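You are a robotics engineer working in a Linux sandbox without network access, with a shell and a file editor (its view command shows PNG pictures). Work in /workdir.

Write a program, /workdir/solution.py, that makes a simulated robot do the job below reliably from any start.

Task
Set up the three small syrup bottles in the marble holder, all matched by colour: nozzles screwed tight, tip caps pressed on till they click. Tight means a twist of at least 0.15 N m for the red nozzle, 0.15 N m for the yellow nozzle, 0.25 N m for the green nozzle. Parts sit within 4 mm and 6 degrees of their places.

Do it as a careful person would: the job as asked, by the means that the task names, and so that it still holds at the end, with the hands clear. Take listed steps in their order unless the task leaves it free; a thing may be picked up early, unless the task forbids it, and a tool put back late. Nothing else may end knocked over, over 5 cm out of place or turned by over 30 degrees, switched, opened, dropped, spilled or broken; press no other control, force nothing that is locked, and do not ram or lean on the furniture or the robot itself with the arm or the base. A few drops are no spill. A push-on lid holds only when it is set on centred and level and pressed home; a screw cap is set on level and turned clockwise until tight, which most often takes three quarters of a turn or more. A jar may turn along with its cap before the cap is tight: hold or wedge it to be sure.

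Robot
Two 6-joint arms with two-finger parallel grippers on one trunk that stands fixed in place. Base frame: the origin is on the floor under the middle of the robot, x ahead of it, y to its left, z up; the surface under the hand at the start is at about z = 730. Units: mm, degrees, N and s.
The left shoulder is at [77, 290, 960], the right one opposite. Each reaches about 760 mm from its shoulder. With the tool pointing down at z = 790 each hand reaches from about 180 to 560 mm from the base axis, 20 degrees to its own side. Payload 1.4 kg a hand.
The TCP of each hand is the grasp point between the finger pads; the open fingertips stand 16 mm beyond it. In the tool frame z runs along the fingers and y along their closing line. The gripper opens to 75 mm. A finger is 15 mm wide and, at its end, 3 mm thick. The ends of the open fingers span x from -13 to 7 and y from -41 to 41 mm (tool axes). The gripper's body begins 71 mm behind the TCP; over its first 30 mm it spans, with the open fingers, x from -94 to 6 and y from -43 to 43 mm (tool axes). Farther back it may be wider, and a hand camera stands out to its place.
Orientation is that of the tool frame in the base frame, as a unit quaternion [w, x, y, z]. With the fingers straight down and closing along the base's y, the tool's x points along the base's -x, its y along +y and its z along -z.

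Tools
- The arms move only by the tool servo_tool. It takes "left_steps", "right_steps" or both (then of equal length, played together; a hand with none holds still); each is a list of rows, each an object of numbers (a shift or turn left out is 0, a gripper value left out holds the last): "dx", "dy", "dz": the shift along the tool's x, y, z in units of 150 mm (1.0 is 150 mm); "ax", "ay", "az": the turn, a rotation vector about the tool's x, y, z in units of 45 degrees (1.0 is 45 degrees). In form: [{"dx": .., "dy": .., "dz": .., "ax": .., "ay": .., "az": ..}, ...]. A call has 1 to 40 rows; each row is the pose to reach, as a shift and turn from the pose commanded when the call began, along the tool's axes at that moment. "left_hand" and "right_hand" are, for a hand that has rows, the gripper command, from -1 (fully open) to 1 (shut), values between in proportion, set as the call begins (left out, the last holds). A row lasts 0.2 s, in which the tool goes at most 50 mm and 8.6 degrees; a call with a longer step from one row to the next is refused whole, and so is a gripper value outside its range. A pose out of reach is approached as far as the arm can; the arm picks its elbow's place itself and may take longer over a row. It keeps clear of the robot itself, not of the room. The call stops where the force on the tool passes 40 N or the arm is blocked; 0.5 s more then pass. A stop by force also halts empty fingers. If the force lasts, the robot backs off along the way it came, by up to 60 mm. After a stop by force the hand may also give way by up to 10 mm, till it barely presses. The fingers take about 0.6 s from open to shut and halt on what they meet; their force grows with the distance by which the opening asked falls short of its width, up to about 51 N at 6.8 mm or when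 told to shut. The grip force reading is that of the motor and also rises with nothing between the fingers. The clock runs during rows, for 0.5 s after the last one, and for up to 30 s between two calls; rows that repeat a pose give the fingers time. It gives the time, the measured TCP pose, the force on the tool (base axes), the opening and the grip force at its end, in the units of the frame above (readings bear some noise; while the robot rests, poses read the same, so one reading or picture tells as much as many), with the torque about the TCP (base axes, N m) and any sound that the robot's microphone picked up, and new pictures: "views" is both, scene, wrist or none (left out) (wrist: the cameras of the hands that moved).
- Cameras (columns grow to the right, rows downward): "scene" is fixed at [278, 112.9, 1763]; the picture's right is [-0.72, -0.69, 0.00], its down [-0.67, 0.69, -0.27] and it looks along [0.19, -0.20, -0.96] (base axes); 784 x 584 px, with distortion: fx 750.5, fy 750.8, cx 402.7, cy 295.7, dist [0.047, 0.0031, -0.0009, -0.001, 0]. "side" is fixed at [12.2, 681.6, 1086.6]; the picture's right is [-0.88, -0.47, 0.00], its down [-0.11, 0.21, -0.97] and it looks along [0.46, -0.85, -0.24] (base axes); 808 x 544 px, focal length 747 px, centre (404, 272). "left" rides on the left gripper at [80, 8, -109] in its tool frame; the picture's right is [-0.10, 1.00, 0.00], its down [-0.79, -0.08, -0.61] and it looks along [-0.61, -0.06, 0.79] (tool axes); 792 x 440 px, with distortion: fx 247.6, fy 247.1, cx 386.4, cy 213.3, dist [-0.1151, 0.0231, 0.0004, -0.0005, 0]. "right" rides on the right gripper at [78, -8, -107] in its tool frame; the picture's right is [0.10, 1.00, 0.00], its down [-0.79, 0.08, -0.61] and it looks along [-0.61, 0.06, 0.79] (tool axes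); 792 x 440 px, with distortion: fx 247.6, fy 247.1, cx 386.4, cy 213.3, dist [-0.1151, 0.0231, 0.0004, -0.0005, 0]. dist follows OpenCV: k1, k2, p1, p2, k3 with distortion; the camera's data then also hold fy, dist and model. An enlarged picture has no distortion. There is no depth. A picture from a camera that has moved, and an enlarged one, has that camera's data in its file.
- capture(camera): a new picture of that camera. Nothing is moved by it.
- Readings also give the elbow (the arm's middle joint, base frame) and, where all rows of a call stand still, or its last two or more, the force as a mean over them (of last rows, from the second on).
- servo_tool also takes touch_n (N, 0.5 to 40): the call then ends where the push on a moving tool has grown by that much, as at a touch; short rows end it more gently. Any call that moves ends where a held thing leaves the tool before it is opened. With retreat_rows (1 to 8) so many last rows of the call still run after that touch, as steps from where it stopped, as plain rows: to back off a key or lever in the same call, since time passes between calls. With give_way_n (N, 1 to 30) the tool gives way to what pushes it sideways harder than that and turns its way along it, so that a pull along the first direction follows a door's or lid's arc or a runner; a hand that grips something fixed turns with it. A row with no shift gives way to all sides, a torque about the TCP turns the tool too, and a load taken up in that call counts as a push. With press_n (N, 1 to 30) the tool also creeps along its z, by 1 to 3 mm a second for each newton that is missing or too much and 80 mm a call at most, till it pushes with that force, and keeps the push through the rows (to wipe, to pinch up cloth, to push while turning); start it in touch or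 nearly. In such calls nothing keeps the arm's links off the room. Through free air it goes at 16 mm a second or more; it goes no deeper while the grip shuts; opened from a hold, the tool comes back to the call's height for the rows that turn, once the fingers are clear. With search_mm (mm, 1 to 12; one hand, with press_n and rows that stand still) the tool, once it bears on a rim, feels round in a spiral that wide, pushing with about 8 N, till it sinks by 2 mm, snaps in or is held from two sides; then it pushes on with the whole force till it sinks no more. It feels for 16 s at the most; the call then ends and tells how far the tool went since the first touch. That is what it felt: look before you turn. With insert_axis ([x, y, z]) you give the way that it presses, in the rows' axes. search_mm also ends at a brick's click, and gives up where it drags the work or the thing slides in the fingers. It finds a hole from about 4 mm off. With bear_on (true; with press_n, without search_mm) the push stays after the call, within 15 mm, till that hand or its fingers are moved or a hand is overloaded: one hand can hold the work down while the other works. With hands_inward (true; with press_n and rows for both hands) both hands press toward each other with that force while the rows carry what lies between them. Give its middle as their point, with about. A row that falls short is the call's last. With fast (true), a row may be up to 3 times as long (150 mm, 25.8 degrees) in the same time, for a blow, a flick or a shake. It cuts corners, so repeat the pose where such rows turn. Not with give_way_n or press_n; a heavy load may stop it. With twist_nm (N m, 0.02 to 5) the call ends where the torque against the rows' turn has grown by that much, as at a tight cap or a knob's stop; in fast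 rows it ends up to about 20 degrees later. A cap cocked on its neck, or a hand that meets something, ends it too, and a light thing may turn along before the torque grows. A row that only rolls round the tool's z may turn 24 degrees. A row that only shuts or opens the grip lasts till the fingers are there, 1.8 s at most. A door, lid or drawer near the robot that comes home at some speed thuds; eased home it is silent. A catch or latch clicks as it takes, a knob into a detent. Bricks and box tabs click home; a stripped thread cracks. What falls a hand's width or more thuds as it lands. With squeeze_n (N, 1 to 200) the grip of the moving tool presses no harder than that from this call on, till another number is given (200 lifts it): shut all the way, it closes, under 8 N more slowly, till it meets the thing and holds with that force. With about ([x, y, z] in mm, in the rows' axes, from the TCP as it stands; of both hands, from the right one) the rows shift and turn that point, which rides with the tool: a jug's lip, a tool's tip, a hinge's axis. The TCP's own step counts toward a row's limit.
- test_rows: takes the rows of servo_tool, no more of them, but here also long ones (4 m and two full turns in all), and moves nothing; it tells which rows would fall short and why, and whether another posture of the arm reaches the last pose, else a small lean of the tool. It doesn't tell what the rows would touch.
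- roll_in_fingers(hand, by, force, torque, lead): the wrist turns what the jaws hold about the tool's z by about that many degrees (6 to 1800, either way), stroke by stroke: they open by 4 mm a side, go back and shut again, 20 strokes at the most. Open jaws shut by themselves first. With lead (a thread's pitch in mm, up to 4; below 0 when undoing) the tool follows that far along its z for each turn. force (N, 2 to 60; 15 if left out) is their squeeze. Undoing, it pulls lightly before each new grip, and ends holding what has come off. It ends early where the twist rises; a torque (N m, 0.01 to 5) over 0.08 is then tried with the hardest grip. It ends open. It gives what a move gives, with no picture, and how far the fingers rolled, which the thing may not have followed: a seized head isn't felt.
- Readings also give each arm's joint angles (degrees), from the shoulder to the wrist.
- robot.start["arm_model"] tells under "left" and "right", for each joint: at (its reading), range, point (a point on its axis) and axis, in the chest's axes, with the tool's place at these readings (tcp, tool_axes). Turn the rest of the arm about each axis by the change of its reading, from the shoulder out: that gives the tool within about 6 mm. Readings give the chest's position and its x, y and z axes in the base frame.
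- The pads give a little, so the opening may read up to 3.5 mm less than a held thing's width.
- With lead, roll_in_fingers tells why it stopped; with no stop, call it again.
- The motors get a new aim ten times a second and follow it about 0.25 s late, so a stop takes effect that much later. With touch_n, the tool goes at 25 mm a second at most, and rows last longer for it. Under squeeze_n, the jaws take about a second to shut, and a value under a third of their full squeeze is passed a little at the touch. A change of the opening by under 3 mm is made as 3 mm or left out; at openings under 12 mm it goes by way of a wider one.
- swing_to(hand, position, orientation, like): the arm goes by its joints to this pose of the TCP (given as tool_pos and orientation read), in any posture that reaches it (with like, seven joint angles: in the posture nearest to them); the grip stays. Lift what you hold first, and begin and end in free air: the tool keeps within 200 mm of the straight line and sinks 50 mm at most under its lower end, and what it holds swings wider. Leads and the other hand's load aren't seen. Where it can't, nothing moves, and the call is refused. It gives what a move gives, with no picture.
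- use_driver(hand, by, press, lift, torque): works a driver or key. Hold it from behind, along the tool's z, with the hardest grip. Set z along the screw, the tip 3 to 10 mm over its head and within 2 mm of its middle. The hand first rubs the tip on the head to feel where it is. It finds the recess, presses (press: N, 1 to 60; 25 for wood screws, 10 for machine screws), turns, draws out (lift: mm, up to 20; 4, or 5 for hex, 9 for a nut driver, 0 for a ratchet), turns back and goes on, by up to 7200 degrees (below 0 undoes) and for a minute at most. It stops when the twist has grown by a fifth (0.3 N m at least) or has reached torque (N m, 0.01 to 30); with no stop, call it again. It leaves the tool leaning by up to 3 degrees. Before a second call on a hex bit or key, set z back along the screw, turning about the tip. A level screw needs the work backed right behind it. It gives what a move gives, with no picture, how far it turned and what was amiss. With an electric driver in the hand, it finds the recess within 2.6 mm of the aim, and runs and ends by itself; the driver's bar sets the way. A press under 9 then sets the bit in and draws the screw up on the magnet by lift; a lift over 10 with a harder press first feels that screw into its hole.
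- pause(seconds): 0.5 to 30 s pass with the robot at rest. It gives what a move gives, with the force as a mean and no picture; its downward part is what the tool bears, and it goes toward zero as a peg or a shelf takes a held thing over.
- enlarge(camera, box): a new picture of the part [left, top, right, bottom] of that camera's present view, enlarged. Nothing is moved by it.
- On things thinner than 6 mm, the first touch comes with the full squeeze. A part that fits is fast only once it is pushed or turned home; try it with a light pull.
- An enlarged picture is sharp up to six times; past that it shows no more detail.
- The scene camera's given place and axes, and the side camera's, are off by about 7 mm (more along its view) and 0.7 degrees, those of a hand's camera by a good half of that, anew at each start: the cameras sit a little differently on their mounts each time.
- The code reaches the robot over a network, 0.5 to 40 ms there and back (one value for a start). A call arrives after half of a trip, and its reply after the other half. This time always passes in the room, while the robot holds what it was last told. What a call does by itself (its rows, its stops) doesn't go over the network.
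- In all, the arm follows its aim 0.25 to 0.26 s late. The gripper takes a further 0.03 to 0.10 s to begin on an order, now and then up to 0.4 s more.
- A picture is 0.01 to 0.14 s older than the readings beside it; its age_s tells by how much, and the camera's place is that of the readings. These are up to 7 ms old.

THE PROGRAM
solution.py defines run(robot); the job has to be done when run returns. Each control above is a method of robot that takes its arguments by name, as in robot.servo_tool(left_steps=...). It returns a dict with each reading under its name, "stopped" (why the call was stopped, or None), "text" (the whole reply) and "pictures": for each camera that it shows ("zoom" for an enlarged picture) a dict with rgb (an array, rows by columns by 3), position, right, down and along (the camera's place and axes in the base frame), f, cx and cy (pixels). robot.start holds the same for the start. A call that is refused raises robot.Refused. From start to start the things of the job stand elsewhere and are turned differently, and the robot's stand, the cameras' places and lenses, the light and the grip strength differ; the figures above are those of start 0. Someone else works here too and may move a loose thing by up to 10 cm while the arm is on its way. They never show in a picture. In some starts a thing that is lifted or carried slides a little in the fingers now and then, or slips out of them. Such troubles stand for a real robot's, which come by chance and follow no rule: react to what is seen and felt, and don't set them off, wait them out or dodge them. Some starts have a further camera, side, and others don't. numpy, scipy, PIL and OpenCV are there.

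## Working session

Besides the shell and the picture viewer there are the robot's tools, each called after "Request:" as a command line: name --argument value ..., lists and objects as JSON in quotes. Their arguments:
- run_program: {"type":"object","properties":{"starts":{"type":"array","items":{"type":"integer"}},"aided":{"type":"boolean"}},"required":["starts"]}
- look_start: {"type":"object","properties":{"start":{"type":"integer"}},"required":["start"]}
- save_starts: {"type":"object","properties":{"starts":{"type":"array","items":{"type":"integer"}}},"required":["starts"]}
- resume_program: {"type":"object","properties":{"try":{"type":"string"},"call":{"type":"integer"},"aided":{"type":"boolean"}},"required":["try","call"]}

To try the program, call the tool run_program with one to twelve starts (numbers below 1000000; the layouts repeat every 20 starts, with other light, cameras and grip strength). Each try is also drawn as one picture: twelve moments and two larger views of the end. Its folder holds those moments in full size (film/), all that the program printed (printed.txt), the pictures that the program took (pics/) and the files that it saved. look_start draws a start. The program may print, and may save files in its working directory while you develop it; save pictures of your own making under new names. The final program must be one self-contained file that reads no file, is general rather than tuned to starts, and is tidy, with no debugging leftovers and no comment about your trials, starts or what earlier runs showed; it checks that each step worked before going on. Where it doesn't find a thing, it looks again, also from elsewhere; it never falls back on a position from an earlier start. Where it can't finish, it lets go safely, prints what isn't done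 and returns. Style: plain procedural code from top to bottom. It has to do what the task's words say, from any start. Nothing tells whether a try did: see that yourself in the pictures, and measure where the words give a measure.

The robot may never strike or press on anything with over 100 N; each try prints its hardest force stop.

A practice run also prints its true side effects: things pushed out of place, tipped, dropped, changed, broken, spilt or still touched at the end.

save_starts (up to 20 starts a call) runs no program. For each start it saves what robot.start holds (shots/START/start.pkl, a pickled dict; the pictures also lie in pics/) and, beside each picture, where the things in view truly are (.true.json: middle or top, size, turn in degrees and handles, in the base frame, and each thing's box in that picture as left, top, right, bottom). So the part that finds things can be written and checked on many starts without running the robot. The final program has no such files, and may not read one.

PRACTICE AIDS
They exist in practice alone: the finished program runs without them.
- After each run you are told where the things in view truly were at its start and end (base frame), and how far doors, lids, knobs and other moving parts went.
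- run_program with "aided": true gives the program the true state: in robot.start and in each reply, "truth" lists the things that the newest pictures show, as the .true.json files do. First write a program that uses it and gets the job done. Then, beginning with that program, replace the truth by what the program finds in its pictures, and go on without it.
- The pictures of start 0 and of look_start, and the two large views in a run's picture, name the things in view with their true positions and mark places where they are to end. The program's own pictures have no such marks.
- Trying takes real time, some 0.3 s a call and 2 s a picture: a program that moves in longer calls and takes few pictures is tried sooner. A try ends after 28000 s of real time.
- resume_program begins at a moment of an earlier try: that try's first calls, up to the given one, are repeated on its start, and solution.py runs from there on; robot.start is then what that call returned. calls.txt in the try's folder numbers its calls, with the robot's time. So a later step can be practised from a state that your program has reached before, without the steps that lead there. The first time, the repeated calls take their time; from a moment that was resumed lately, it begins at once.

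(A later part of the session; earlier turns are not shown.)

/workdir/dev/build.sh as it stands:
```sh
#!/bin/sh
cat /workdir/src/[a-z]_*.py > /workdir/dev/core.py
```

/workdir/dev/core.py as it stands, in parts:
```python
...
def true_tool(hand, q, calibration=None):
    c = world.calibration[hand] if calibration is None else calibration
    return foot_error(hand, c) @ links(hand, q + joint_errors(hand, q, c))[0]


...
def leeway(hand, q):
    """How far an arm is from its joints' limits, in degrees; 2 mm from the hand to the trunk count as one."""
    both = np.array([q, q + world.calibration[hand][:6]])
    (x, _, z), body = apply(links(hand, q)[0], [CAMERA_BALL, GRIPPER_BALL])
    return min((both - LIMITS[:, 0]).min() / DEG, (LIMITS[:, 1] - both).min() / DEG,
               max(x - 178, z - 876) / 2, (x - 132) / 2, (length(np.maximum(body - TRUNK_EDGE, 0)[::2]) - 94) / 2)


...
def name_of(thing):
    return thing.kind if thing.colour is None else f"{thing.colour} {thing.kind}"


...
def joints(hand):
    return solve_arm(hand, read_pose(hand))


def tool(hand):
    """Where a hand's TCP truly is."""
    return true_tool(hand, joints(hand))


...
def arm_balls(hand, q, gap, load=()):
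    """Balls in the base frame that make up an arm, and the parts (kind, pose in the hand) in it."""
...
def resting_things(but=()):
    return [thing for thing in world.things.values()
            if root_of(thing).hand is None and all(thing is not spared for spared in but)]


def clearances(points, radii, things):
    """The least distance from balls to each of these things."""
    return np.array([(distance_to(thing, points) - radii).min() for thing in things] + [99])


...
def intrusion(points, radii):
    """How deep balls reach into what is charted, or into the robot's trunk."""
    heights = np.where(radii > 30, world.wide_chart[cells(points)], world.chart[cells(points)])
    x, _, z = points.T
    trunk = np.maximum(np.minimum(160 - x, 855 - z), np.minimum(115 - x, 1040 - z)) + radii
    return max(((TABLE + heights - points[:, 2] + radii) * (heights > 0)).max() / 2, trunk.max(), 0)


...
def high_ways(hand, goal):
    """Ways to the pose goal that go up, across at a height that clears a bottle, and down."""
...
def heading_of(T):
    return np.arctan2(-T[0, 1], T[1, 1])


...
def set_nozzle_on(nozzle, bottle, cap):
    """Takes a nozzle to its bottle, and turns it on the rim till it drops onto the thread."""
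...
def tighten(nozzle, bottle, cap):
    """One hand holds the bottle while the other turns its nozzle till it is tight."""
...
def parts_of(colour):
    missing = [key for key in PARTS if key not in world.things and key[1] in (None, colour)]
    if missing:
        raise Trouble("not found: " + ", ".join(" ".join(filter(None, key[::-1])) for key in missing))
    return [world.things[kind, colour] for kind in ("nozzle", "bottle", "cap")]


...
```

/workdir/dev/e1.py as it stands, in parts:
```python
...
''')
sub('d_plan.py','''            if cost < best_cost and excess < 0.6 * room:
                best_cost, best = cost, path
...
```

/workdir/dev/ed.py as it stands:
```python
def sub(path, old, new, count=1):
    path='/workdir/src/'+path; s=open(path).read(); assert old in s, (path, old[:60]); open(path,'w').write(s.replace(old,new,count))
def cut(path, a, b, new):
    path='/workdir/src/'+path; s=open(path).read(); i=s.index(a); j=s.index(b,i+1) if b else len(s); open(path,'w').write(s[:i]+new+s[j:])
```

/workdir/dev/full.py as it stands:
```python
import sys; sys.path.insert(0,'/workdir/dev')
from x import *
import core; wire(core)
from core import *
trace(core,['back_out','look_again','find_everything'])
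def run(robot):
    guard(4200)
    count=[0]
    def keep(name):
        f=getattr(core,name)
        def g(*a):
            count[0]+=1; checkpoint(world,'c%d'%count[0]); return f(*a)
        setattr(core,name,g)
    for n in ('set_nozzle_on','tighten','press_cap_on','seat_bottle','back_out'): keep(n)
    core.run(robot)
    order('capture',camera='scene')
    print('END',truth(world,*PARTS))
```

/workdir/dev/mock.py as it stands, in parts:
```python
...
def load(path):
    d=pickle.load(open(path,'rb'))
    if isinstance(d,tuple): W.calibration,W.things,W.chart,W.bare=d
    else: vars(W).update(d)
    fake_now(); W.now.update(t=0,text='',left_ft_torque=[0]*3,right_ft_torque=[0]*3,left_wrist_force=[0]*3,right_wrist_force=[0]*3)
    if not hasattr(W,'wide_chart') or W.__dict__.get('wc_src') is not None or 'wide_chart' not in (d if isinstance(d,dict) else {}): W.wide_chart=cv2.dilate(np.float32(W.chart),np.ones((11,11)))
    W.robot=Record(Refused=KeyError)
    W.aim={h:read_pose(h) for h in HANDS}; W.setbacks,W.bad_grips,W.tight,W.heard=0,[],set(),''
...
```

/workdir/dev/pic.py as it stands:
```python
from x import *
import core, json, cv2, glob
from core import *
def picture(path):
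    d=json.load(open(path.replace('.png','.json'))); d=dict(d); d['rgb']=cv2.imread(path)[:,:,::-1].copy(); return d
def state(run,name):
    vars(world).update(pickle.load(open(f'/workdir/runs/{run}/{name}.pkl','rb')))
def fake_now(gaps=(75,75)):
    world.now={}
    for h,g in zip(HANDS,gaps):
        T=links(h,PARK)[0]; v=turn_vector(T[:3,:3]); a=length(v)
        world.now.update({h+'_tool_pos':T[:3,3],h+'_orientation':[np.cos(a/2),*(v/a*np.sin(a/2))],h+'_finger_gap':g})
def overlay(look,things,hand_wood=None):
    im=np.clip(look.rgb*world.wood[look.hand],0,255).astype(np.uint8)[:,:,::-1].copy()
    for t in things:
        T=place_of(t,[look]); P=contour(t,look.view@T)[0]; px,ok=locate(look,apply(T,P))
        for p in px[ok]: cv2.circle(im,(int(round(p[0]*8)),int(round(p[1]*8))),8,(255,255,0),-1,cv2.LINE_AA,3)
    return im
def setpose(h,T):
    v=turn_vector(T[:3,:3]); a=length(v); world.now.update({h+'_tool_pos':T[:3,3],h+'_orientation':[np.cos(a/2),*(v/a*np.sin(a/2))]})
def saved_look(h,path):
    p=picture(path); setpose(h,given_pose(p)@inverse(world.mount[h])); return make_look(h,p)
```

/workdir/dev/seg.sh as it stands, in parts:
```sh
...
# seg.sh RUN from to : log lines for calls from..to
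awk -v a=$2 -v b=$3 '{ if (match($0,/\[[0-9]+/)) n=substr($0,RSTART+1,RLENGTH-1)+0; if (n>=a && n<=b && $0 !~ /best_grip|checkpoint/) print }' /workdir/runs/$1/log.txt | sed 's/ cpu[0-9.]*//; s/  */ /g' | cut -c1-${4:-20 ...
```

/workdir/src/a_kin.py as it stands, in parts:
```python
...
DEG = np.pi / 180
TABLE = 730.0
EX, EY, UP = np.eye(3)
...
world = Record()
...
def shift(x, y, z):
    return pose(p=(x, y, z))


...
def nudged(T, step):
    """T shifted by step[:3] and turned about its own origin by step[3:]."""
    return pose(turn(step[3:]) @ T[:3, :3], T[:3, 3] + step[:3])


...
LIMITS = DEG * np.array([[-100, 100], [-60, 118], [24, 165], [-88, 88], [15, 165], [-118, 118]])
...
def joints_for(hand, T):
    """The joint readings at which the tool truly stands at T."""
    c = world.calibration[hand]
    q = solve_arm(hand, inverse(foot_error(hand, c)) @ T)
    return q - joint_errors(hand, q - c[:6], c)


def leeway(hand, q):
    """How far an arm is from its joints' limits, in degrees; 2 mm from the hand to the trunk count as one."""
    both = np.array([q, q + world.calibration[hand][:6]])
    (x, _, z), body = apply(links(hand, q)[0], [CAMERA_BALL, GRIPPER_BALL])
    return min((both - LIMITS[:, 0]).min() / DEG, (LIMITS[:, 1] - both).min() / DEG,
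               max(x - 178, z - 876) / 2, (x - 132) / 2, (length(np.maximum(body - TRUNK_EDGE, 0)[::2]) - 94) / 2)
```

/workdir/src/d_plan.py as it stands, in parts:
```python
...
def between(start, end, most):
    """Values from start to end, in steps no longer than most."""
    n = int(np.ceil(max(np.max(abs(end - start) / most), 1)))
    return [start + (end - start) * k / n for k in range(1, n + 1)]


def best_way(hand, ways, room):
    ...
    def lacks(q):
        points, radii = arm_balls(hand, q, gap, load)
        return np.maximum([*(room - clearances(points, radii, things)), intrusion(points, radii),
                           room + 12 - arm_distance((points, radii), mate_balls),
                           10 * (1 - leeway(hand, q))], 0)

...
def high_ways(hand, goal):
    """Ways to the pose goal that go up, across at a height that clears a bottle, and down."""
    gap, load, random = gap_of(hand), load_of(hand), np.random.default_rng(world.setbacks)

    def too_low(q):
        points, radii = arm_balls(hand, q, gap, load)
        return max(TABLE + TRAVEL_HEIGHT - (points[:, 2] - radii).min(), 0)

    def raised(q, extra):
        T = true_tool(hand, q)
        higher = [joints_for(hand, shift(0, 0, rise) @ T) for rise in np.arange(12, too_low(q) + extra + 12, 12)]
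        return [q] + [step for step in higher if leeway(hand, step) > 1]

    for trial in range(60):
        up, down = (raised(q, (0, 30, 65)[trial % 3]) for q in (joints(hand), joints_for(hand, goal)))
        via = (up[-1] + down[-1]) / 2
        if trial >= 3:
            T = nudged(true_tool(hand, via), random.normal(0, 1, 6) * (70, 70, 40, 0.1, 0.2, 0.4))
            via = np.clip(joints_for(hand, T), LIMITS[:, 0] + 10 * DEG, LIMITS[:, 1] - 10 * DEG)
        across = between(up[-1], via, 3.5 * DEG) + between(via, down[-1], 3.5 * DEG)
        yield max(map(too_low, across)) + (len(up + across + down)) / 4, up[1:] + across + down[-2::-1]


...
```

```bash
cd /workdir/dev; cat > t30.py <<'E'
from mock import *
load('w5.pkl')
P=parts_of('green')
core.set_nozzle_on(*P); core.tighten(*P); print(log)
checkpoint_=pickle.dumps({k:v for k,v in vars(W).items() if k!='robot'}); open('stuck5.pkl','wb').write(checkpoint_)
hand='left'; T=tool(hand); print(T[:3,3],heading_of(T)/DEG,joints(hand)/DEG,leeway(hand,joints(hand)))
things=resting_things()
def lacks(q):
    points,radii=arm_balls(hand,q,75); return np.r_[np.minimum(clearances(points,radii,things),30)[:-1],intrusion(points,radii),leeway(hand,q)].round()
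print([name_of(t) for t in things])
for k,(c,path) in enumerate(high_ways(hand,true_tool(hand,PARK))):
    if k in (0,2):
        print(k,c)
        for q in path[:22]: print(true_tool(hand,q)[:3,3].round(),(q/DEG).round(),lacks(q))
E
timeout 200 python t30.py
```

```text
['B:l t15', 'h10', 'MOVE bottle->(380,0)', 'N:r t0', 'h134', 'hold l arc6 c17']
[343.14 -27.94 824.  ] -142.50053856969473 [ 70.99  75.87  55.24  86.94 149.64 -49.78] 1.0597965456511702
['holder', 'red nozzle', 'yellow nozzle', 'green nozzle', 'red bottle', 'yellow bottle', 'green bottle', 'red cap', 'yellow cap', 'green cap']
0 100.10960266665904
[359.  -9. 831.] [ 68.  74.  57.  86. 148. -49.] [30. 30. 30. 12. 30. 30.  7. 30. 30. 30. -0.  2.]
[372.  11. 838.] [ 64.  71.  58.  86. 146. -48.] [30. 30. 30.  4. 30. 30.  2. 30. 30. 30. -0.  2.]
[385.  32. 844.] [ 61.  69.  60.  85. 144. -48.] [30. 30. 30.  2. 30. 30. -0. 30. 30. 30. -0.  3.]
[396.  53. 851.] [ 58.  66.  61.  85. 142. -47.] [30. 30. 30. -5. 30. 30. -1. 30. 30. 30. -0.  3.]
[405.  74. 857.] [ 54.  64.  63.  84. 140. -46.] [ 30.  30.  30. -19.  30.  30. -15.  30.  30.  30.  -0.   4.]
[412.  96. 863.] [ 51.  62.  65.  84. 138. -46.] [ 30.  30.  30. -17.  30.  30. -21.  30.  30.  30.  -0.   4.]
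[419. 117. 869.] [ 47.  59.  66.  83. 136. -45.] [ 30.  30.  30. -16.  30.  30. -13.  30.  30.  30.  -0.   5.]
[423. 139. 874.] [ 44.  57.  68.  82. 134. -45.] [30. 30. 30.  2. 23. 30.  9. 30. 30. 30. -0.  6.]
[426. 160. 880.] [ 41.  55.  69.  82. 132. -44.] [30. 30. 30. 25. 24. 30. 30. 30. 30. 30. -0.  6.]
[428. 182. 885.] [ 37.  52.  71.  81. 130. -43.] [30. 30. 30. 30. 30. 30. 30. 30. 30. 30. -0.  7.]
[428. 202. 890.] [ 34.  50.  72.  81. 128. -43.] [30. 30. 30. 30. 30. 30. 30. 30. 30. 30. -0.  7.]
[427. 223. 895.] [ 31.  48.  74.  80. 126. -42.] [30. 30. 30. 30. 30. 30. 30. 30. 30. 30. -0.  8.]
[425. 243. 900.] [ 27.  45.  76.  80. 124. -41.] [30. 30. 30. 30. 30. 30. 30. 30. 30. 30. -0.  8.]
[422. 262. 905.] [ 24.  43.  77.  79. 122. -41.] [30. 30. 30. 30. 30. 30. 30. 30. 30. 30. -0.  9.]
[417. 280. 909.] [ 20.  40.  79.  78. 120. -40.] [30. 30. 30. 30. 30. 30. 30. 30. 30. 30. -0. 10.]
[412. 298. 914.] [ 17.  38.  80.  78. 118. -39.] [30. 30. 30. 30. 30. 30. 30. 30. 30. 30. -0. 10.]
[405. 315. 918.] [ 14.  36.  82.  77. 116. -39.] [30. 30. 30. 30. 30. 30. 30. 30. 30. 30. -0. 11.]
[398. 331. 922.] [ 10.  33.  83.  77. 114. -38.] [30. 30. 30. 30. 30. 30. 30. 30. 30. 30. -0. 11.]
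[390. 346. 926.] [  7.  31.  85.  76. 112. -37.] [30. 30. 30. 30. 30. 30. 30. 30. 30. 30. -0. 12.]
[382. 361. 930.] [  4.  29.  86.  76. 110. -37.] [30. 30. 30. 30. 30. 30. 30. 30. 30. 30. -0. 12.]
[372. 374. 934.] [  0.  26.  88.  75. 108. -36.] [30. 30. 30. 30. 30. 30. 30. 30. 30. 30. -0. 13.]
[363. 387. 937.] [ -3.  24.  90.  75. 106. -35.] [30. 30. 30. 30. 30. 30. 30. 30. 30. 30. -0. 13.]
2 99.63465006494255
[359. -10. 833.] [ 68.  74.  56.  87. 148. -49.] [30. 30. 30. 12. 30. 30.  8. 30. 30. 30. -0.  1.]
[373.   9. 842.] [ 64.  71.  57.  87. 146. -48.] [30. 30. 30.  7. 30. 30.  4. 30. 30. 30. -0.  1.]
[386.  29. 850.] [ 61.  69.  58.  87. 144. -48.] [30. 30. 30.  6. 30. 30.  3. 30. 30. 30. -0.  1.]
[398.  49. 859.] [ 58.  67.  59.  87. 142. -47.] [30. 30. 30.  0. 30. 30.  5. 30. 30. 30. -0.  1.]
[408.  70. 867.] [ 54.  64.  60.  87. 140. -46.] [ 30.  30.  30. -11.  30.  30.  -9.  30.  30.  30.  -0.   1.]
[416.  91. 875.] [ 51.  62.  61.  87. 138. -46.] [ 30.  30.  30. -19.  30.  30. -16.  30.  30.  30.  -0.   1.]
[423. 112. 884.] [ 47.  60.  62.  87. 136. -45.] [30. 30. 30. -9. 30. 30. -4. 30. 30. 30. -0.  1.]
[428. 134. 891.] [ 44.  57.  63.  87. 134. -44.] [30. 30. 30.  8. 30. 30. 18. 30. 30. 30. -0.  1.]
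[432. 155. 899.] [ 41.  55.  64.  87. 132. -44.] [30. 30. 30. 29. 30. 30. 30. 30. 30. 30. -0.  1.]
[434. 176. 907.] [ 37.  53.  65.  87. 130. -43.] [30. 30. 30. 30. 30. 30. 30. 30. 30. 30. -0.  1.]
[435. 197. 914.] [ 34.  50.  66.  87. 128. -42.] [30. 30. 30. 30. 30. 30. 30. 30. 30. 30. -0.  1.]
[435. 218. 922.] [ 31.  48.  67.  87. 126. -42.] [30. 30. 30. 30. 30. 30. 30. 30. 30. 30. -0.  1.]
[433. 238. 929.] [ 27.  46.  68.  87. 124. -41.] [30. 30. 30. 30. 30. 30. 30. 30. 30. 30. -0.  1.]
[430. 258. 936.] [ 24.  43.  69.  87. 122. -41.] [30. 30. 30. 30. 30. 30. 30. 30. 30. 30. -0.  1.]
[426. 277. 943.] [ 21.  41.  70.  87. 120. -40.] [30. 30. 30. 30. 30. 30. 30. 30. 30. 30. -0.  1.]
[421. 295. 950.] [ 17.  39.  71.  87. 118. -39.] [30. 30. 30. 30. 30. 30. 30. 30. 30. 30. -0.  1.]
[414. 312. 957.] [ 14.  36.  72.  87. 116. -39.] [30. 30. 30. 30. 30. 30. 30. 30. 30. 30. -0.  1.]
[407. 329. 963.] [ 10.  34.  73.  87. 114. -38.] [30. 30. 30. 30. 30. 30. 30. 30. 30. 30. -0.  1.]
[399. 345. 970.] [  7.  32.  74.  87. 112. -37.] [30. 30. 30. 30. 30. 30. 30. 30. 30. 30. -0.  1.]
[390. 360. 976.] [  4.  30.  74.  87. 110. -37.] [30. 30. 30. 30. 30. 30. 30. 30. 30. 30. -0.  1.]
[381. 374. 983.] [  0.  27.  75.  87. 108. -36.] [30. 30. 30. 30. 30. 30. 30. 30. 30. 30. -0.  1.]
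[370. 387. 989.] [ -3.  25.  76.  87. 106. -35.] [30. 30. 30. 30. 30. 30. 30. 30. 30. 30. -0.  1.]
```

```bash
cd /workdir/dev; cat > e2.py <<'E'
from ed import *
cut('d_plan.py','    def raised(q, extra):','        across = between(up','''    def raised(q, extra, way):
        T = true_tool(hand, q)
        higher = [within_limits(hand, joints_for(hand, shift(*rise * way) @ T), 2 * DEG)
                  for rise in np.arange(12, too_low(q) + extra + 12, 12)]
        return [q] + [step for step in higher if leeway(hand, step) > 1]

    for trial in range(60):
        up, down = (raised(q, (0, 30, 65)[trial % 3], UP + random.normal(0, trial // 15 / 8, 3) * (1 - UP))
                    for q in (joints(hand), joints_for(hand, goal)))
        via = (up[-1] + down[-1]) / 2
        if trial >= 3:
            T = nudged(true_tool(hand, via), random.normal(0, 1, 6) * (70, 70, 40, 0.1, 0.2, 0.4))
            via = within_limits(hand, joints_for(hand, T), 8 * DEG)
''')
sub('d_plan.py','''                           10 * (1 - leeway(hand, q))], 0)''','''                           10 * (1 - leeway(hand, q)), 5 * (TABLE + 3 - (points[:, 2] - radii).min())], 0)''')
sub('a_kin.py','''def leeway(hand, q):''','''def within_limits(hand, q, margin):
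    offsets = world.calibration[hand][:6]
    return np.clip(q, LIMITS[:, 0] + margin - np.minimum(offsets, 0), LIMITS[:, 1] - margin - np.maximum(offsets, 0))


def leeway(hand, q):''')
E
python e2.py; cd ..; sh dev/build.sh; cd dev; (timeout 200 python mock.py 0 w5.pkl ../runs/026_start8/c1.pkl > m1.txt 2>&1) & (timeout 200 python mock.py 0 w18.pkl ../runs/026_start0/c1.pkl > m2.txt 2>&1); wait; cat m1.txt m2.txt
```

```text
== w5.pkl holder [638.   2.] 75
   green B:l t15 h10 MOVE bottle->(380,0) N:r t0 h134 hold l arc6 c17 C:r t45 h9 MOVE cap->(420,-240) C:r t-5 N:l t45 h49 | cpu 9 robot 214
   yellow B:l t0 h11 MOVE bottle->(380,0) N:r t0 h135 hold l arc6 c17 C:r t35 N:r t45 h49 | cpu 6 robot 183
   red B:l t0 h11 MOVE bottle->(380,0) N:r t0 h135 hold l arc6 c17 C:r t35 N:r t35 h49 | cpu 6 robot 185
== ../runs/026_start8/c1.pkl holder [467. -39.] 179
   red B:l t-0 h10 MOVE bottle->(300,100) N:r t0 h10 MOVE nozzle->(280,0) N:l t-0 h134 hold l arc5 c20 C:r t-5 N:l t35 h49 | cpu 9 robot 209
   yellow B:l t0 h10 MOVE bottle->(300,100) N:l t0 h134 hold l arc5 c20 C:r t35 N:l t20 h49 | cpu 7 robot 187
   green N:r t0 h9 MOVE nozzle->(280,0) N:l t0 h134 hold r arc6 c16 C:r t40 h8 MOVE cap->(420,-200) C:r t0 N:l t-5 h49 | cpu 12 robot 214
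== w18.pkl holder [617. 182.] 91
   red B:l t0 h11 MOVE bottle->(360,60) N:l t25 h57 MOVE nozzle->(400,180) N:l t0 h135 hold l arc5 c21 C:r t35 N:l t35 h50 | cpu 20 robot 189
   yellow B:l t0 h10 MOVE bottle->(320,100) N:l t0 h134 hold l arc5 c21 C:l t40 N:l t30 h50 | cpu 10 robot 161
   green B:l t-0 h10 MOVE bottle->(380,0) N:r t0 h134 hold l arc5 c21 C:r t40 h56 MOVE cap->(400,140) C:l t-5 N:l t30 h50 | cpu 12 robot 219
== ../runs/026_start0/c1.pkl holder [517.  57.] 32
   green B:l t-0 h10 MOVE bottle->(300,60) N:r t0 h134 hold r arc5 c47 C:r t-5 N:l t25 h50 | cpu 14 robot 181
   yellow B:l t-0 h10 MOVE bottle->(300,40) N:r t0 h134 hold r arc5 c33 C:r t35 N:l t20 h50 | cpu 12 robot 163
   red B:l t-0 h10 MOVE bottle->(320,-100) N:r t-0 h134 hold r arc5 c20 C:r t0 h9 MOVE cap->(300,20) C:l t-5 N:r t20 h50 | cpu 24 robot 200
```

```bash
cd /workdir; sed -i 's/guard(4200)/guard(3600)/' dev/full.py; sh dev/build.sh; cp dev/full.py solution.py
```

```text
(no output)
```

Request:
run_program --starts '[9,10,11,14]' --aided true

```text
start 9: the program ran to its end; ended at 2308 s after 1789 calls; force stops 0; side effects: none; picture: runs/029_start9/film.png
truly, at the start (base frame, mm): syrup holder middle [672.0, -14.0, 748.0], turned -92.0 degrees; small hibiscus syrup bottle middle [451.0, 123.0, 790.0], turned -58.0 degrees; small tea syrup bottle middle [434.0, 268.0, 790.0], turned 106.0 degrees; small mint syrup bottle middle [571.0, 59.0, 790.0], turned -10.0 degrees; red nozzle middle [502.0, -210.0, 749.0], turned -84.0 degrees; red tip cap middle [374.0, -70.0, 737.0], turned 27.0 degrees; yellow nozzle middle [369.0, -16.0, 749.0], turned 46.0 degrees; yellow tip cap middle [574.0, -162.0, 737.0], turned 145.0 degrees; green nozzle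 middle [483.0, -107.0, 749.0], turned 104.0 degrees; green tip cap middle [576.0, -49.0, 737.0], turned -46.0 degrees; little cup middle [427.0, -405.0, 755.0], turned -90.0 degrees; timer pillar middle [434.0, 385.0, 787.0], turned -90.0 degrees; infuser basket middle [374.0, -485.0, 757.0], turned -90.0 degrees; thumb nut middle [362.0, 395.0, 738.0], turned -90.0 degrees; little teapot lid middle [477.0, -485.0, 746.0], turned -90.0 degrees; peg board middle [434.0, 420.0, 747.0], turned -90.0 degrees
truly, at the end (base frame, mm): syrup holder middle [672.0, -14.0, 748.0], turned -92.0 degrees; small hibiscus syrup bottle middle [735.0, 34.0, 754.0], turned 177.0 degrees; small tea syrup bottle middle [673.0, -13.0, 798.0], turned 10.0 degrees; small mint syrup bottle middle [670.0, -87.0, 798.0], turned -53.0 degrees; red nozzle middle [732.0, -33.0, 754.0], turned -3.0 degrees; red tip cap middle [731.0, -50.0, 754.0], turned 177.0 degrees; yellow nozzle middle [673.0, -13.0, 865.0], turned 155.0 degrees; yellow tip cap middle [673.0, -13.0, 882.0], turned 155.0 degrees; green nozzle middle [670.0, -87.0, 865.0], turned -13.0 degrees; green tip cap middle [670.0, -87.0, 882.0], turned -99.0 degrees; infuser basket middle [374.0, -485.0, 757.0], turned -90.0 degrees; timer pillar middle [434.0, 455.0, 787.0], turned -90.0 degrees; thumb nut middle [362.0, 470.0, 738.0], turned -90.0 degrees; timer pillar middle [434.0, 385.0, 787.0], turned -90.0 degrees; thumb nut middle [362.0, 395.0, 738.0], turned -90.0 degrees; little cup middle [427.0, -405.0, 755.0], turned -90.0 degrees

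start 10: the program ran to its end; ended at 2774 s after 2037 calls; force stops 0; side effects: none; picture: runs/029_start10/film.png
truly, at the start (base frame, mm): syrup holder middle [472.0, 47.0, 748.0], turned -9.0 degrees; small hibiscus syrup bottle middle [267.0, 165.0, 790.0], turned 133.0 degrees; small tea syrup bottle middle [352.0, 228.0, 790.0], turned -166.0 degrees; small mint syrup bottle middle [420.0, 161.0, 790.0], turned -88.0 degrees; red nozzle middle [300.0, -210.0, 749.0], turned 96.0 degrees; red tip cap middle [358.0, -212.0, 737.0], turned 104.0 degrees; yellow nozzle middle [399.0, -143.0, 749.0], turned -35.0 degrees; yellow tip cap middle [515.0, -161.0, 737.0], turned -14.0 degrees; green nozzle middle [385.0, -54.0, 749.0], turned 154.0 degrees; green tip cap middle [463.0, -83.0, 737.0], turned 120.0 degrees; little teapot middle [317.0, -530.0, 771.0], turned 0.0 degrees; infuser basket middle [274.0, -435.0, 757.0], turned -90.0 degrees; little cup middle [327.0, -355.0, 755.0], turned -90.0 degrees; little teapot lid middle [377.0, -435.0, 746.0], turned -90.0 degrees; napkin middle [502.0, -504.0, 752.0], its own corners [[553.0, -413.0, 735.0], [500.0, -471.0, 731.0], [459.0, -582.0, 731.0], [535.0, -495.0, 760.0]], 17% lying open; timer pillar middle [334.0, 435.0, 787.0], turned -90.0 degrees
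truly, at the end (base frame, mm): syrup holder middle [474.0, 69.0, 748.0], turned -22.0 degrees; small hibiscus syrup bottle middle [405.0, 96.0, 798.0], turned 142.0 degrees; small tea syrup bottle middle [387.0, -9.0, 754.0], turned -162.0 degrees; small mint syrup bottle middle [542.0, 39.0, 798.0], turned -137.0 degrees; red nozzle middle [405.0, 96.0, 865.0], turned 23.0 degrees; red tip cap middle [405.0, 96.0, 882.0], turned -148.0 degrees; yellow nozzle middle [407.0, -72.0, 754.0], turned -162.0 degrees; yellow tip cap middle [252.0, -146.0, 737.0], turned 166.0 degrees; green nozzle middle [542.0, 39.0, 865.0], turned 84.0 degrees; green tip cap middle [542.0, 39.0, 882.0], turned -47.0 degrees; timer pillar middle [334.0, 435.0, 787.0], turned -90.0 degrees; timer pillar middle [334.0, 505.0, 787.0], turned -90.0 degrees; little teapot middle [317.0, -530.0, 771.0], turned 0.0 degrees; infuser basket middle [274.0, -435.0, 757.0], turned -90.0 degrees; thumb nut middle [262.0, 445.0, 738.0], turned -90.0 degrees; peg board middle [334.0, 470.0, 747.0], turned -90.0 degrees

start 11: the program ran to its end; ended at 2027 s after 1855 calls; force stops 0; side effects: none; picture: runs/029_start11/film.png
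truly, at the start (base frame, mm): syrup holder middle [475.0, 1.0, 748.0], turned -61.0 degrees; small hibiscus syrup bottle middle [298.0, 137.0, 790.0], turned 143.0 degrees; small tea syrup bottle middle [509.0, 222.0, 790.0], turned -17.0 degrees; small mint syrup bottle middle [415.0, 206.0, 790.0], turned 41.0 degrees; red nozzle middle [347.0, -66.0, 749.0], turned -170.0 degrees; red tip cap middle [341.0, -151.0, 737.0], turned 125.0 degrees; yellow nozzle middle [213.0, -82.0, 749.0], turned -76.0 degrees; yellow tip cap middle [295.0, -230.0, 737.0], turned -31.0 degrees; green nozzle middle [408.0, -175.0, 749.0], turned 20.0 degrees; green tip cap middle [468.0, -189.0, 737.0], turned 166.0 degrees; timer pillar middle [284.0, 385.0, 787.0], turned -90.0 degrees; little cup middle [277.0, -405.0, 755.0], turned -90.0 degrees; timer pillar middle [284.0, 455.0, 787.0], turned -90.0 degrees; peg board middle [284.0, 420.0, 747.0], turned -90.0 degrees; thumb nut middle [212.0, 395.0, 738.0], turned -90.0 degrees; thumb nut middle [212.0, 470.0, 738.0], turned -90.0 degrees
truly, at the end (base frame, mm): syrup holder middle [475.0, 1.0, 748.0], turned -61.0 degrees; small hibiscus syrup bottle middle [440.0, 65.0, 798.0], turned 121.0 degrees; small tea syrup bottle middle [476.0, 1.0, 798.0], turned 164.0 degrees; small mint syrup bottle middle [512.0, -64.0, 798.0], turned -36.0 degrees; red nozzle middle [440.0, 65.0, 865.0], turned 6.0 degrees; red tip cap middle [440.0, 65.0, 882.0], turned -138.0 degrees; yellow nozzle middle [476.0, 1.0, 865.0], turned 127.0 degrees; yellow tip cap middle [476.0, 1.0, 882.0], turned 178.0 degrees; green nozzle middle [512.0, -64.0, 865.0], turned -136.0 degrees; green tip cap middle [512.0, -64.0, 882.0], turned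 -89.0 degrees; timer pillar middle [284.0, 455.0, 787.0], turned -90.0 degrees; timer pillar middle [284.0, 385.0, 787.0], turned -90.0 degrees; little cup middle [277.0, -405.0, 755.0], turned -90.0 degrees; infuser basket middle [224.0, -485.0, 757.0], turned -90.0 degrees; peg board middle [284.0, 420.0, 747.0], turned -90.0 degrees; thumb nut middle [212.0, 470.0, 738.0], turned -90.0 degrees

start 14: the program ran to its end; ended at 1706 s after 1361 calls; force stops 0; side effects: none; picture: runs/029_start14/film.png
truly, at the start (base frame, mm): syrup holder middle [503.0, 109.0, 748.0], turned -83.0 degrees; small hibiscus syrup bottle middle [295.0, 203.0, 790.0], turned -6.0 degrees; small tea syrup bottle middle [458.0, 424.0, 790.0], turned 45.0 degrees; small mint syrup bottle middle [281.0, 126.0, 790.0], turned -122.0 degrees; red nozzle middle [427.0, -65.0, 749.0], turned -110.0 degrees; red tip cap middle [212.0, -45.0, 737.0], turned -38.0 degrees; yellow nozzle middle [378.0, 48.0, 749.0], turned 1.0 degrees; yellow tip cap middle [408.0, -143.0, 737.0], turned -74.0 degrees; green nozzle middle [330.0, -17.0, 749.0], turned -38.0 degrees; green tip cap middle [494.0, -62.0, 737.0], turned -15.0 degrees; little teapot middle [267.0, -480.0, 771.0], turned 0.0 degrees; infuser basket middle [224.0, -385.0, 757.0], turned -90.0 degrees; little teapot lid middle [327.0, -385.0, 746.0], turned -90.0 degrees; little cup middle [277.0, -305.0, 755.0], turned -90.0 degrees; napkin middle [453.0, -454.0, 752.0], its own corners [[503.0, -363.0, 735.0], [451.0, -421.0, 731.0], [409.0, -532.0, 731.0], [486.0, -445.0, 760.0]], 17% lying open; timer pillar middle [284.0, 485.0, 787.0], turned -90.0 degrees
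truly, at the end (base frame, mm): syrup holder middle [503.0, 109.0, 748.0], turned -83.0 degrees; small hibiscus syrup bottle middle [495.0, 183.0, 798.0], turned -87.0 degrees; small tea syrup bottle middle [269.0, -224.0, 790.0], turned -79.0 degrees; small mint syrup bottle middle [513.0, 36.0, 798.0], turned -151.0 degrees; red nozzle middle [495.0, 183.0, 865.0], turned 144.0 degrees; red tip cap middle [495.0, 183.0, 882.0], turned -59.0 degrees; yellow nozzle middle [269.0, -224.0, 857.0], turned 22.0 degrees; yellow tip cap middle [410.0, -137.0, 737.0], turned 19.0 degrees; green nozzle middle [513.0, 36.0, 865.0], turned -121.0 degrees; green tip cap middle [513.0, 36.0, 882.0], turned 45.0 degrees; timer pillar middle [284.0, 485.0, 787.0], turned -90.0 degrees; little teapot middle [267.0, -480.0, 771.0], turned 0.0 degrees; timer pillar middle [284.0, 555.0, 787.0], turned -90.0 degrees; infuser basket middle [224.0, -385.0, 757.0], turned -90.0 degrees; peg board middle [284.0, 520.0, 747.0], turned -90.0 degrees; thumb nut middle [212.0, 495.0, 738.0], turned -90.0 degrees
```

```bash
cd /workdir; for k in 9 10 11 14; do echo "== $k"; grep -n "Setback\|Not done\|Done\|thud\|stopped: [^N]\|Error" runs/029_start$k/log.txt | grep -v "twist\|torque" | cut -c1-170; grep -h "^ *\[.*\] \(set_nozzle_on\|tighten\|press_cap_on\|seat_bottle\)" runs/029_start$k/log.txt | sed 's/ cpu[0-9.]*//' | awk '{print $1,$2,$3,$4,$NF}' | tr '\n' ';'; echo; done
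```

```text
== 9
38:Setback: no free way for the left hand
145:Setback: no free way for the left hand
176:Setback: no free way for the right hand
194:Setback: no free way for the left hand
336:Setback: the red nozzle can't be taken the right way round
350:Setback: no free way for the left hand
403:Setback: no free way for the right hand
604:Setback: the yellow cap doesn't click on
621:Setback: the holder isn't seen where it should be
638:Setback: the red nozzle isn't seen where it should be
704:Not done: the red bottle is not in its well
[32-213 t167] set_nozzle_on red RAISED;[254-302 t328] set_nozzle_on red None;[302-399 t459] tighten red None;[399-451 t516] press_cap_on red None;[451-466 t540] seat_bottle red RAISED;[511-559 t703] set_nozzle_on yellow None;[559-607 t710] tighten yellow RAISED;[645-685 t811] tighten yellow RAISED;[725-779 t978] set_nozzle_on green None;[779-887 t1115] tighten green None;[887-950 t1191] press_cap_on green None;[950-976 t1224] seat_bottle green None;[976-976 t1224] seat_bottle red RAISED;[1014-1025 t1344] seat_bottle red RAISED;[1066-1164 t1565] tighten yellow None;[1164-1217 t1588] press_cap_on yellow RAISED;[1261-1522 t1874] press_cap_on yellow RAISED;[1570-1585 t1987] seat_bottle red RAISED;[1631-1652 t2100] seat_bottle red RAISED;[1693-1734 t2253] press_cap_on yellow None;[1734-1783 t2302] seat_bottle yellow None;
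== 10
70:Setback: no free way for the right hand
116:Setback: the holder isn't seen where it should be
151:Setback: no free way for the left hand
225:Setback: the yellow cap isn't seen where it should be
457:Setback: the red cap doesn't click on
482:Setback: the right hand can't bring the red cap to its place
536:Setback: the yellow cap isn't seen where it should be
558:Setback: the right hand was stopped on its way: out of reach
724:Setback: the red cap doesn't click on
742:Setback: the red nozzle isn't seen where it should be
774:Setback: the yellow cap isn't seen where it should be
815:Setback: the yellow nozzle isn't seen where it should be
840:Setback: the right hand can't bring the red cap to its place
896:Not done: the yellow tip cap is not clicked on; the yellow bottle is not in its well
[32-83 t152] set_nozzle_on green None;[83-174 t268] tighten green None;[174-226 t270] press_cap_on green RAISED;[266-311 t411] press_cap_on green None;[311-328 t433] seat_bottle green RAISED;[374-454 t596] set_nozzle_on yellow RAISED;[496-529 t745] set_nozzle_on yellow None;[529-622 t876] tighten yellow None;[622-637 t898] press_cap_on yellow RAISED;[677-724 t1053] set_nozzle_on red None;[724-848 t1212] tighten red None;[848-1070 t1399] press_cap_on red RAISED;[1119-1147 t1529] press_cap_on red RAISED;[1193-1234 t1663] seat_bottle green None;[1234-1255 t1703] press_cap_on yellow RAISED;[1296-1308 t1805] press_cap_on yellow RAISED;[1348-1569 t2046] press_cap_on red RAISED;[1619-1635 t2171] press_cap_on red RAISED;[1683-1709 t2310] press_cap_on yellow RAISED;[1750-1801 t2468] press_cap_on yellow RAISED;[1893-1915 t2602] press_cap_on red RAISED;[1962-2003 t2733] press_cap_on red None;[2003-2032 t2766] seat_bottle red None;
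== 11
105:Setback: no free way for the right hand
119:Setback: the green nozzle isn't seen where it should be
129:Setback: there is no room to work on the yellow bottle
161:Setback: no free way for the right hand
177:Setback: no free way for the left hand
200:Setback: no free way for the left hand
228:Setback: no free way for the right hand
242:Setback: no free way for the right hand
265:Setback: no free way for the left hand
473:Done: all three bottles are set up in the holder.
[32-83 t162] set_nozzle_on green None;[83-177 t293] tighten green None;[177-229 t354] press_cap_on green None;[229-255 t355] seat_bottle green RAISED;[295-310 t461] seat_bottle green RAISED;[355-355 t546] set_nozzle_on yellow RAISED;[393-550 t706] set_nozzle_on yellow RAISED;[594-717 t836] set_nozzle_on red RAISED;[759-897 t986] set_nozzle_on red RAISED;[939-968 t1130] seat_bottle green None;[968-1102 t1143] set_nozzle_on yellow RAISED;[1147-1277 t1264] set_nozzle_on yellow RAISED;[1321-1351 t1409] set_nozzle_on red None;[1351-1388 t1410] tighten red RAISED;[1429-1525 t1616] tighten red None;[1525-1583 t1678] press_cap_on red None;[1583-1620 t1726] seat_bottle red None;[1620-1672 t1794] set_nozzle_on yellow None;[1672-1772 t1932] tighten yellow None;[1772-1820 t1987] press_cap_on yellow None;[1820-1849 t2020] seat_bottle yellow None;
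== 14
159:Setback: the yellow bottle isn't seen where it should be
228:Setback: no free way for the right hand
317:Setback: no free way for the right hand
384:Setback: no free way for the right hand
399:Setback: no free way for the right hand
414:Setback: no free way for the right hand
429:Setback: no free way for the right hand
437:Not done: the yellow tip cap is not clicked on; the yellow bottle is not in its well
[32-77 t152] set_nozzle_on green None;[77-169 t278] tighten green None;[169-259 t380] press_cap_on green None;[259-289 t419] seat_bottle green None;[289-332 t492] set_nozzle_on yellow RAISED;[378-409 t629] set_nozzle_on yellow None;[409-498 t748] tighten yellow None;[498-552 t771] press_cap_on yellow RAISED;[593-645 t932] set_nozzle_on red None;[645-754 t1072] tighten red None;[754-830 t1110] press_cap_on red RAISED;[870-919 t1258] press_cap_on red None;[919-950 t1296] seat_bottle red None;[950-1010 t1314] press_cap_on yellow RAISED;[1053-1107 t1416] press_cap_on yellow RAISED;[1151-1211 t1517] press_cap_on yellow RAISED;[1255-1315 t1618] press_cap_on yellow RAISED;
```

```bash
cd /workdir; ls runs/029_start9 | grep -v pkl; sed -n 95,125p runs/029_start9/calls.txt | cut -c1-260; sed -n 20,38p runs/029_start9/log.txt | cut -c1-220
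```

```text
calls.txt
film
film.png
log.txt
pics
printed.txt
solution.py
95 169.3 s test_rows
96 169.5 s test_rows
97 169.7 s test_rows
98 169.8 s test_rows
99 169.9 s test_rows
100 170.0 s test_rows
101 170.2 s test_rows
102 170.3 s test_rows
103 170.5 s test_rows
104 170.6 s test_rows
105 170.9 s test_rows
106 171.0 s test_rows
107 171.2 s test_rows
108 171.3 s test_rows
109 171.4 s test_rows
110 171.5 s test_rows
111 171.6 s test_rows
112 171.7 s test_rows
113 171.8 s test_rows
114 172.1 s test_rows
115 172.2 s test_rows
116 172.3 s test_rows
117 172.4 s test_rows
118 172.6 s test_rows
119 172.7 s test_rows
120 172.9 s test_rows
121 173.1 s test_rows
122 173.2 s test_rows
123 173.4 s test_rows
124 173.5 s test_rows
125 173.8 s test_rows
 [50-50 t109 cpu0.5] best_grip red nozzle [480.    0.  729.9] -> right cost 9 head -0 tilt 0 
 [50-50 t109 cpu0.1] best_grip red nozzle [420.1 100.2 838.2] True -> left cost 32 head -128 tilt 0 
 [50-50 t109 cpu1.7] best_grip red nozzle [360.   60.  729.9] -> right cost 11 head 75 tilt -10 
 [50-50 t109 cpu0.2] best_grip red nozzle [420.1 100.2 838.2] True -> left cost 14 head -105 tilt 0 
   [50-50 t109 cpu1.7] best_grip red nozzle [360.   60.  729.9] False -> right cost 11 head 75 tilt -10 
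   [50-53 t120 cpu0.2] travel left [282.5 462.6 966. ] -> None 
   [54-56 t127 cpu0.1] travel right [ 510.1 -197.3  795.5] -> None 
   [57-58 t127 cpu0.0] look_closely right ['red nozzle'] -> ok red nozzle fit 0.77/62 [ 509.1 -206.3  730.2] | rN [502, -210, 749] y-84 t0
  [50-63 t132 cpu2.1] take red nozzle [360.   60.  729.9] -> True 
  [63-65 t140 cpu0.4] travel right [357.   61.7 756. ] -> None 
 [50-71 t146 cpu2.6] move_over red nozzle [360.  60. 730.] -> None 
  [71-71 t146 cpu0.1] best_grip red nozzle [420.1 100.2 838.2] True -> left cost 13 head -105 tilt 0 
  [71-73 t154 cpu0.1] travel right [ 291.  -446.6  962.7] -> None 
  [74-76 t161 cpu0.1] travel left [358.8  59.  796.7] -> None 
  [77-78 t161 cpu0.0] look_closely left ['red nozzle'] -> ok red nozzle fit 0.89/62 [359.7  58.7 730.1] | rN [354, 58, 749] y-8 t0
 [71-84 t167 cpu0.6] take red nozzle [420.1 100.2 838.2] True -> True 
 [84-213 t167 cpu17.4] travel left [425.7 105.3 880.4] -> RAISED 
[32-213 t167 cpu27.1] set_nozzle_on red nozzle red bottle red cap -> RAISED 
Setback: no free way for the left hand
```

```bash
cd /workdir; for k in 9 10 11 14; do echo "== $k"; grep -B2 "travel.*RAISED" runs/029_start$k/log.txt | grep -v "best_grip\|^--\|checkp" | sed 's/ cpu[0-9.]*//; s/  */ /g' | cut -c1-130; done; sed -n 76,90p runs/029_start9/calls.txt | cut -c1-200
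```

```text
== 9
 [77-78 t161] look_closely left ['red nozzle'] -> ok red nozzle fit 0.89/62 [359.7 58.7 730.1] | rN [354, 58, 749] y-8 t0
 [71-84 t167] take red nozzle [420.1 100.2 838.2] True -> True 
 [84-213 t167] travel left [425.7 105.3 880.4] -> RAISED 
 [459-460 t535] look_closely left ['red nozzle'] -> ok red nozzle fit 1.00/55 [463.8 144.1 835.8] | rN [461, 141, 857] y143 t0
 [451-466 t540] take red nozzle [679.5 63.3 845.6] True -> True 
 [466-466 t540] travel left [674.4 65.5 902.3] -> RAISED 
 [559-561 t708] travel left [282.5 462.6 966. ] -> None 
 [562-607 t710] travel right [373.8 104.4 822.8] -> RAISED 
 [656-658 t805] travel left [380.6 0.6 867.7] -> None 
 [645-663 t809] move_over yellow nozzle [380. 0. 730.] -> None 
 [664-685 t811] travel left [347.4 -18.9 822.8] -> RAISED 
 [1018-1019 t1338] look_closely left ['red nozzle'] -> ok red nozzle fit 0.93/57 [467.9 142.6 836.9] | rN [466, 141, 857] y143 t0
 [1014-1025 t1344] take red nozzle [679.2 62.7 846.2] True -> True 
 [1025-1025 t1344] travel left [674.7 64.6 904.2] -> RAISED 
 [1164-1177 t1588] take yellow cap [383.1 3.3 873.6] True -> True 
 *[1177] fetched q7 49 yellow cap [ 575.7 -161.9 737.4] tilt 88.8 F [ 1.3 1. -0.8] Mz 0.01 gap 12.5 yN [375, 0, 857] y165 t0 yC [5
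 [1177-1217 t1588] travel right [360.6 59.3 898.4] -> RAISED 
Setback: the red nozzle isn't seen where it should be
 [1654-1654 t2102] travel left [458. 150.8 863.1] -> RAISED 
 [1654-1654 t2102] travel left [336.1 144. 863.1] -> RAISED 
 [1654-1654 t2102] travel left [ 354.8 -197.8 863.1] -> RAISED 
 [1654-1654 t2102] travel left [355.6 203.5 863.1] -> RAISED 
 [1654-1654 t2102] travel left [ 374.8 -137.8 863.1] -> RAISED 
 [1654-1654 t2102] travel left [ 395.1 -237.1 863.1] -> RAISED 
== 10
 [175-226 t270] travel right [ 486.7 -101. 789.3] -> RAISED 
 [419-420 t591] look_closely left ['yellow nozzle'] -> ok yellow nozzle fit 0.90/62 [ 343.1 -102. 730.1] | yN [334, -106, 749] y-4
 [412-424 t596] take yellow nozzle [402.9 -20.6 837.2] True -> True 
 [424-454 t596] travel left [403.5 -19.2 880.8] -> RAISED 
 [1302-1302 t1792] seek [1] yellow cap -> True 
 [1303-1308 t1805] travel right [ 538.2 -160.6 795.9] -> RAISED 
Setback: the yellow nozzle isn't seen where it should be
 [1803-1848 t2469] travel right [ 485.4 -234.7 753.3] -> RAISED 
== 11
 [230-255 t355] travel right [393.7 -27.5 902.4] -> RAISED 
 [438-439 t701] look_closely right ['yellow nozzle'] -> ok yellow nozzle fit 0.95/62 [261.2 22.8 730. ] | yN [264, 23, 749] y-16 t
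 [434-444 t706] take yellow nozzle [ 401.2 -121.7 836.8] True -> True 
 [444-550 t706] travel right [ 400.1 -120.7 879.2] -> RAISED 
 [599-600 t832] look_closely left ['red nozzle'] -> ok red nozzle fit 0.84/62 [347.9 -70.6 730. ] | rN [347, -66, 749] y-170 t0
 [594-604 t836] take red nozzle [295.1 134.2 837.4] True -> True 
 [604-717 t836] travel left [295.3 135.8 880.8] -> RAISED 
 [782-783 t982] look_closely left ['red nozzle'] -> ok red nozzle fit 0.90/58 [347.5 -69.2 730. ] | rN [347, -65, 749] y-170 t0
 [776-787 t986] take red nozzle [321.7 119.1 837.4] True -> True 
 [787-897 t986] travel left [321.9 120.9 880.5] -> RAISED 
 [972-973 t1137] look_closely right ['yellow nozzle'] -> ok yellow nozzle fit 0.97/62 [262.5 23.5 730.1] | yN [265, 24, 749] y-16 
 [968-979 t1143] take yellow nozzle [ 402.1 -122.2 837.5] True -> True 
 [979-1102 t1143] travel right [ 401.8 -121.9 879.5] -> RAISED 
 [1152-1153 t1260] look_closely right ['yellow nozzle'] -> ok yellow nozzle fit 0.97/62 [260.8 22.9 730.2] | yN [264, 24, 749] y-1
 [1147-1158 t1264] take yellow nozzle [ 401.9 -122.3 837.6] True -> True 
 [1158-1277 t1264] travel right [ 401. -121.4 879.9] -> RAISED 
[1321-1351 t1409] set_nozzle_on red nozzle red bottle red cap -> None 
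 [1352-1388 t1410] travel left [332.1 151.6 825.2] -> RAISED 
== 14
 [498-510 t771] take yellow cap [ 266. -223.4 873.6] True -> True 
 *[510] fetched q7 -98 yellow cap [ 403.9 -142.6 740.9] tilt 90.5 F [ 3.1 -0.7 -0.4] Mz 0.03 gap 12.5 yN [269, -224, 857] y22 t0 y
 [510-552 t771] travel right [ 240.3 -277.9 900.5] -> RAISED 
 [754-776 t1108] move_over red cap [300. -80. 730.] -> None 
 [777-830 t1110] travel right [294.2 -76. 795.3] -> RAISED 
 [950-963 t1314] take yellow cap [ 266.7 -224. 874.7] True -> True 
 *[963] fetched q7 -99 yellow cap [ 399.8 -143.4 740.8] tilt 89.9 F [ 0.8 0.4 -0.7] Mz 0.00 gap 12.7 yN [269, -224, 857] y22 t0 yC
 [963-1010 t1314] travel right [ 241. -278.4 900.5] -> RAISED 
 [1053-1063 t1416] take yellow cap [ 267.2 -224.3 874.4] True -> True 
 *[1063] fetched q7 -89 yellow cap [ 403.5 -142. 739.3] tilt 89.7 F [ 3.7 0.5 -1.8] Mz -0.03 gap 12.7 yN [269, -224, 857] y22 t0 y
 [1063-1107 t1416] travel right [ 235.3 -275.5 898.2] -> RAISED 
 [1151-1162 t1517] take yellow cap [ 266.9 -224.3 874.2] True -> True 
 *[1162] fetched q7 -100 yellow cap [ 408.4 -137.4 741.7] tilt 90.1 F [ 0.6 -0.2 -1.8] Mz 0.03 gap 12.6 yN [269, -224, 857] y22 t0
 [1162-1211 t1517] travel right [ 242.4 -279.1 900. ] -> RAISED 
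 [1255-1264 t1618] take yellow cap [ 266.9 -224.3 874.3] True -> True 
 *[1264] fetched q7 -89 yellow cap [ 406.1 -138.6 738.1] tilt 90.0 F [ 0.8 0.4 -1.3] Mz 0.00 gap 12.7 yN [269, -224, 857] y22 t0 y
 [1264-1315 t1618] travel right [ 309. -274.7 897.1] -> RAISED 
76 160.9 s servo_tool
77 160.9 s capture
78 161.1 s enlarge
79 162.0 s servo_tool
80 162.9 s servo_tool
81 163.7 s servo_tool
82 164.6 s servo_tool
83 166.1 s servo_tool
84 167.1 s servo_tool
85 167.5 s test_rows
86 167.6 s test_rows
87 168.0 s test_rows
88 168.2 s test_rows
89 168.3 s test_rows
90 168.6 s test_rows
```

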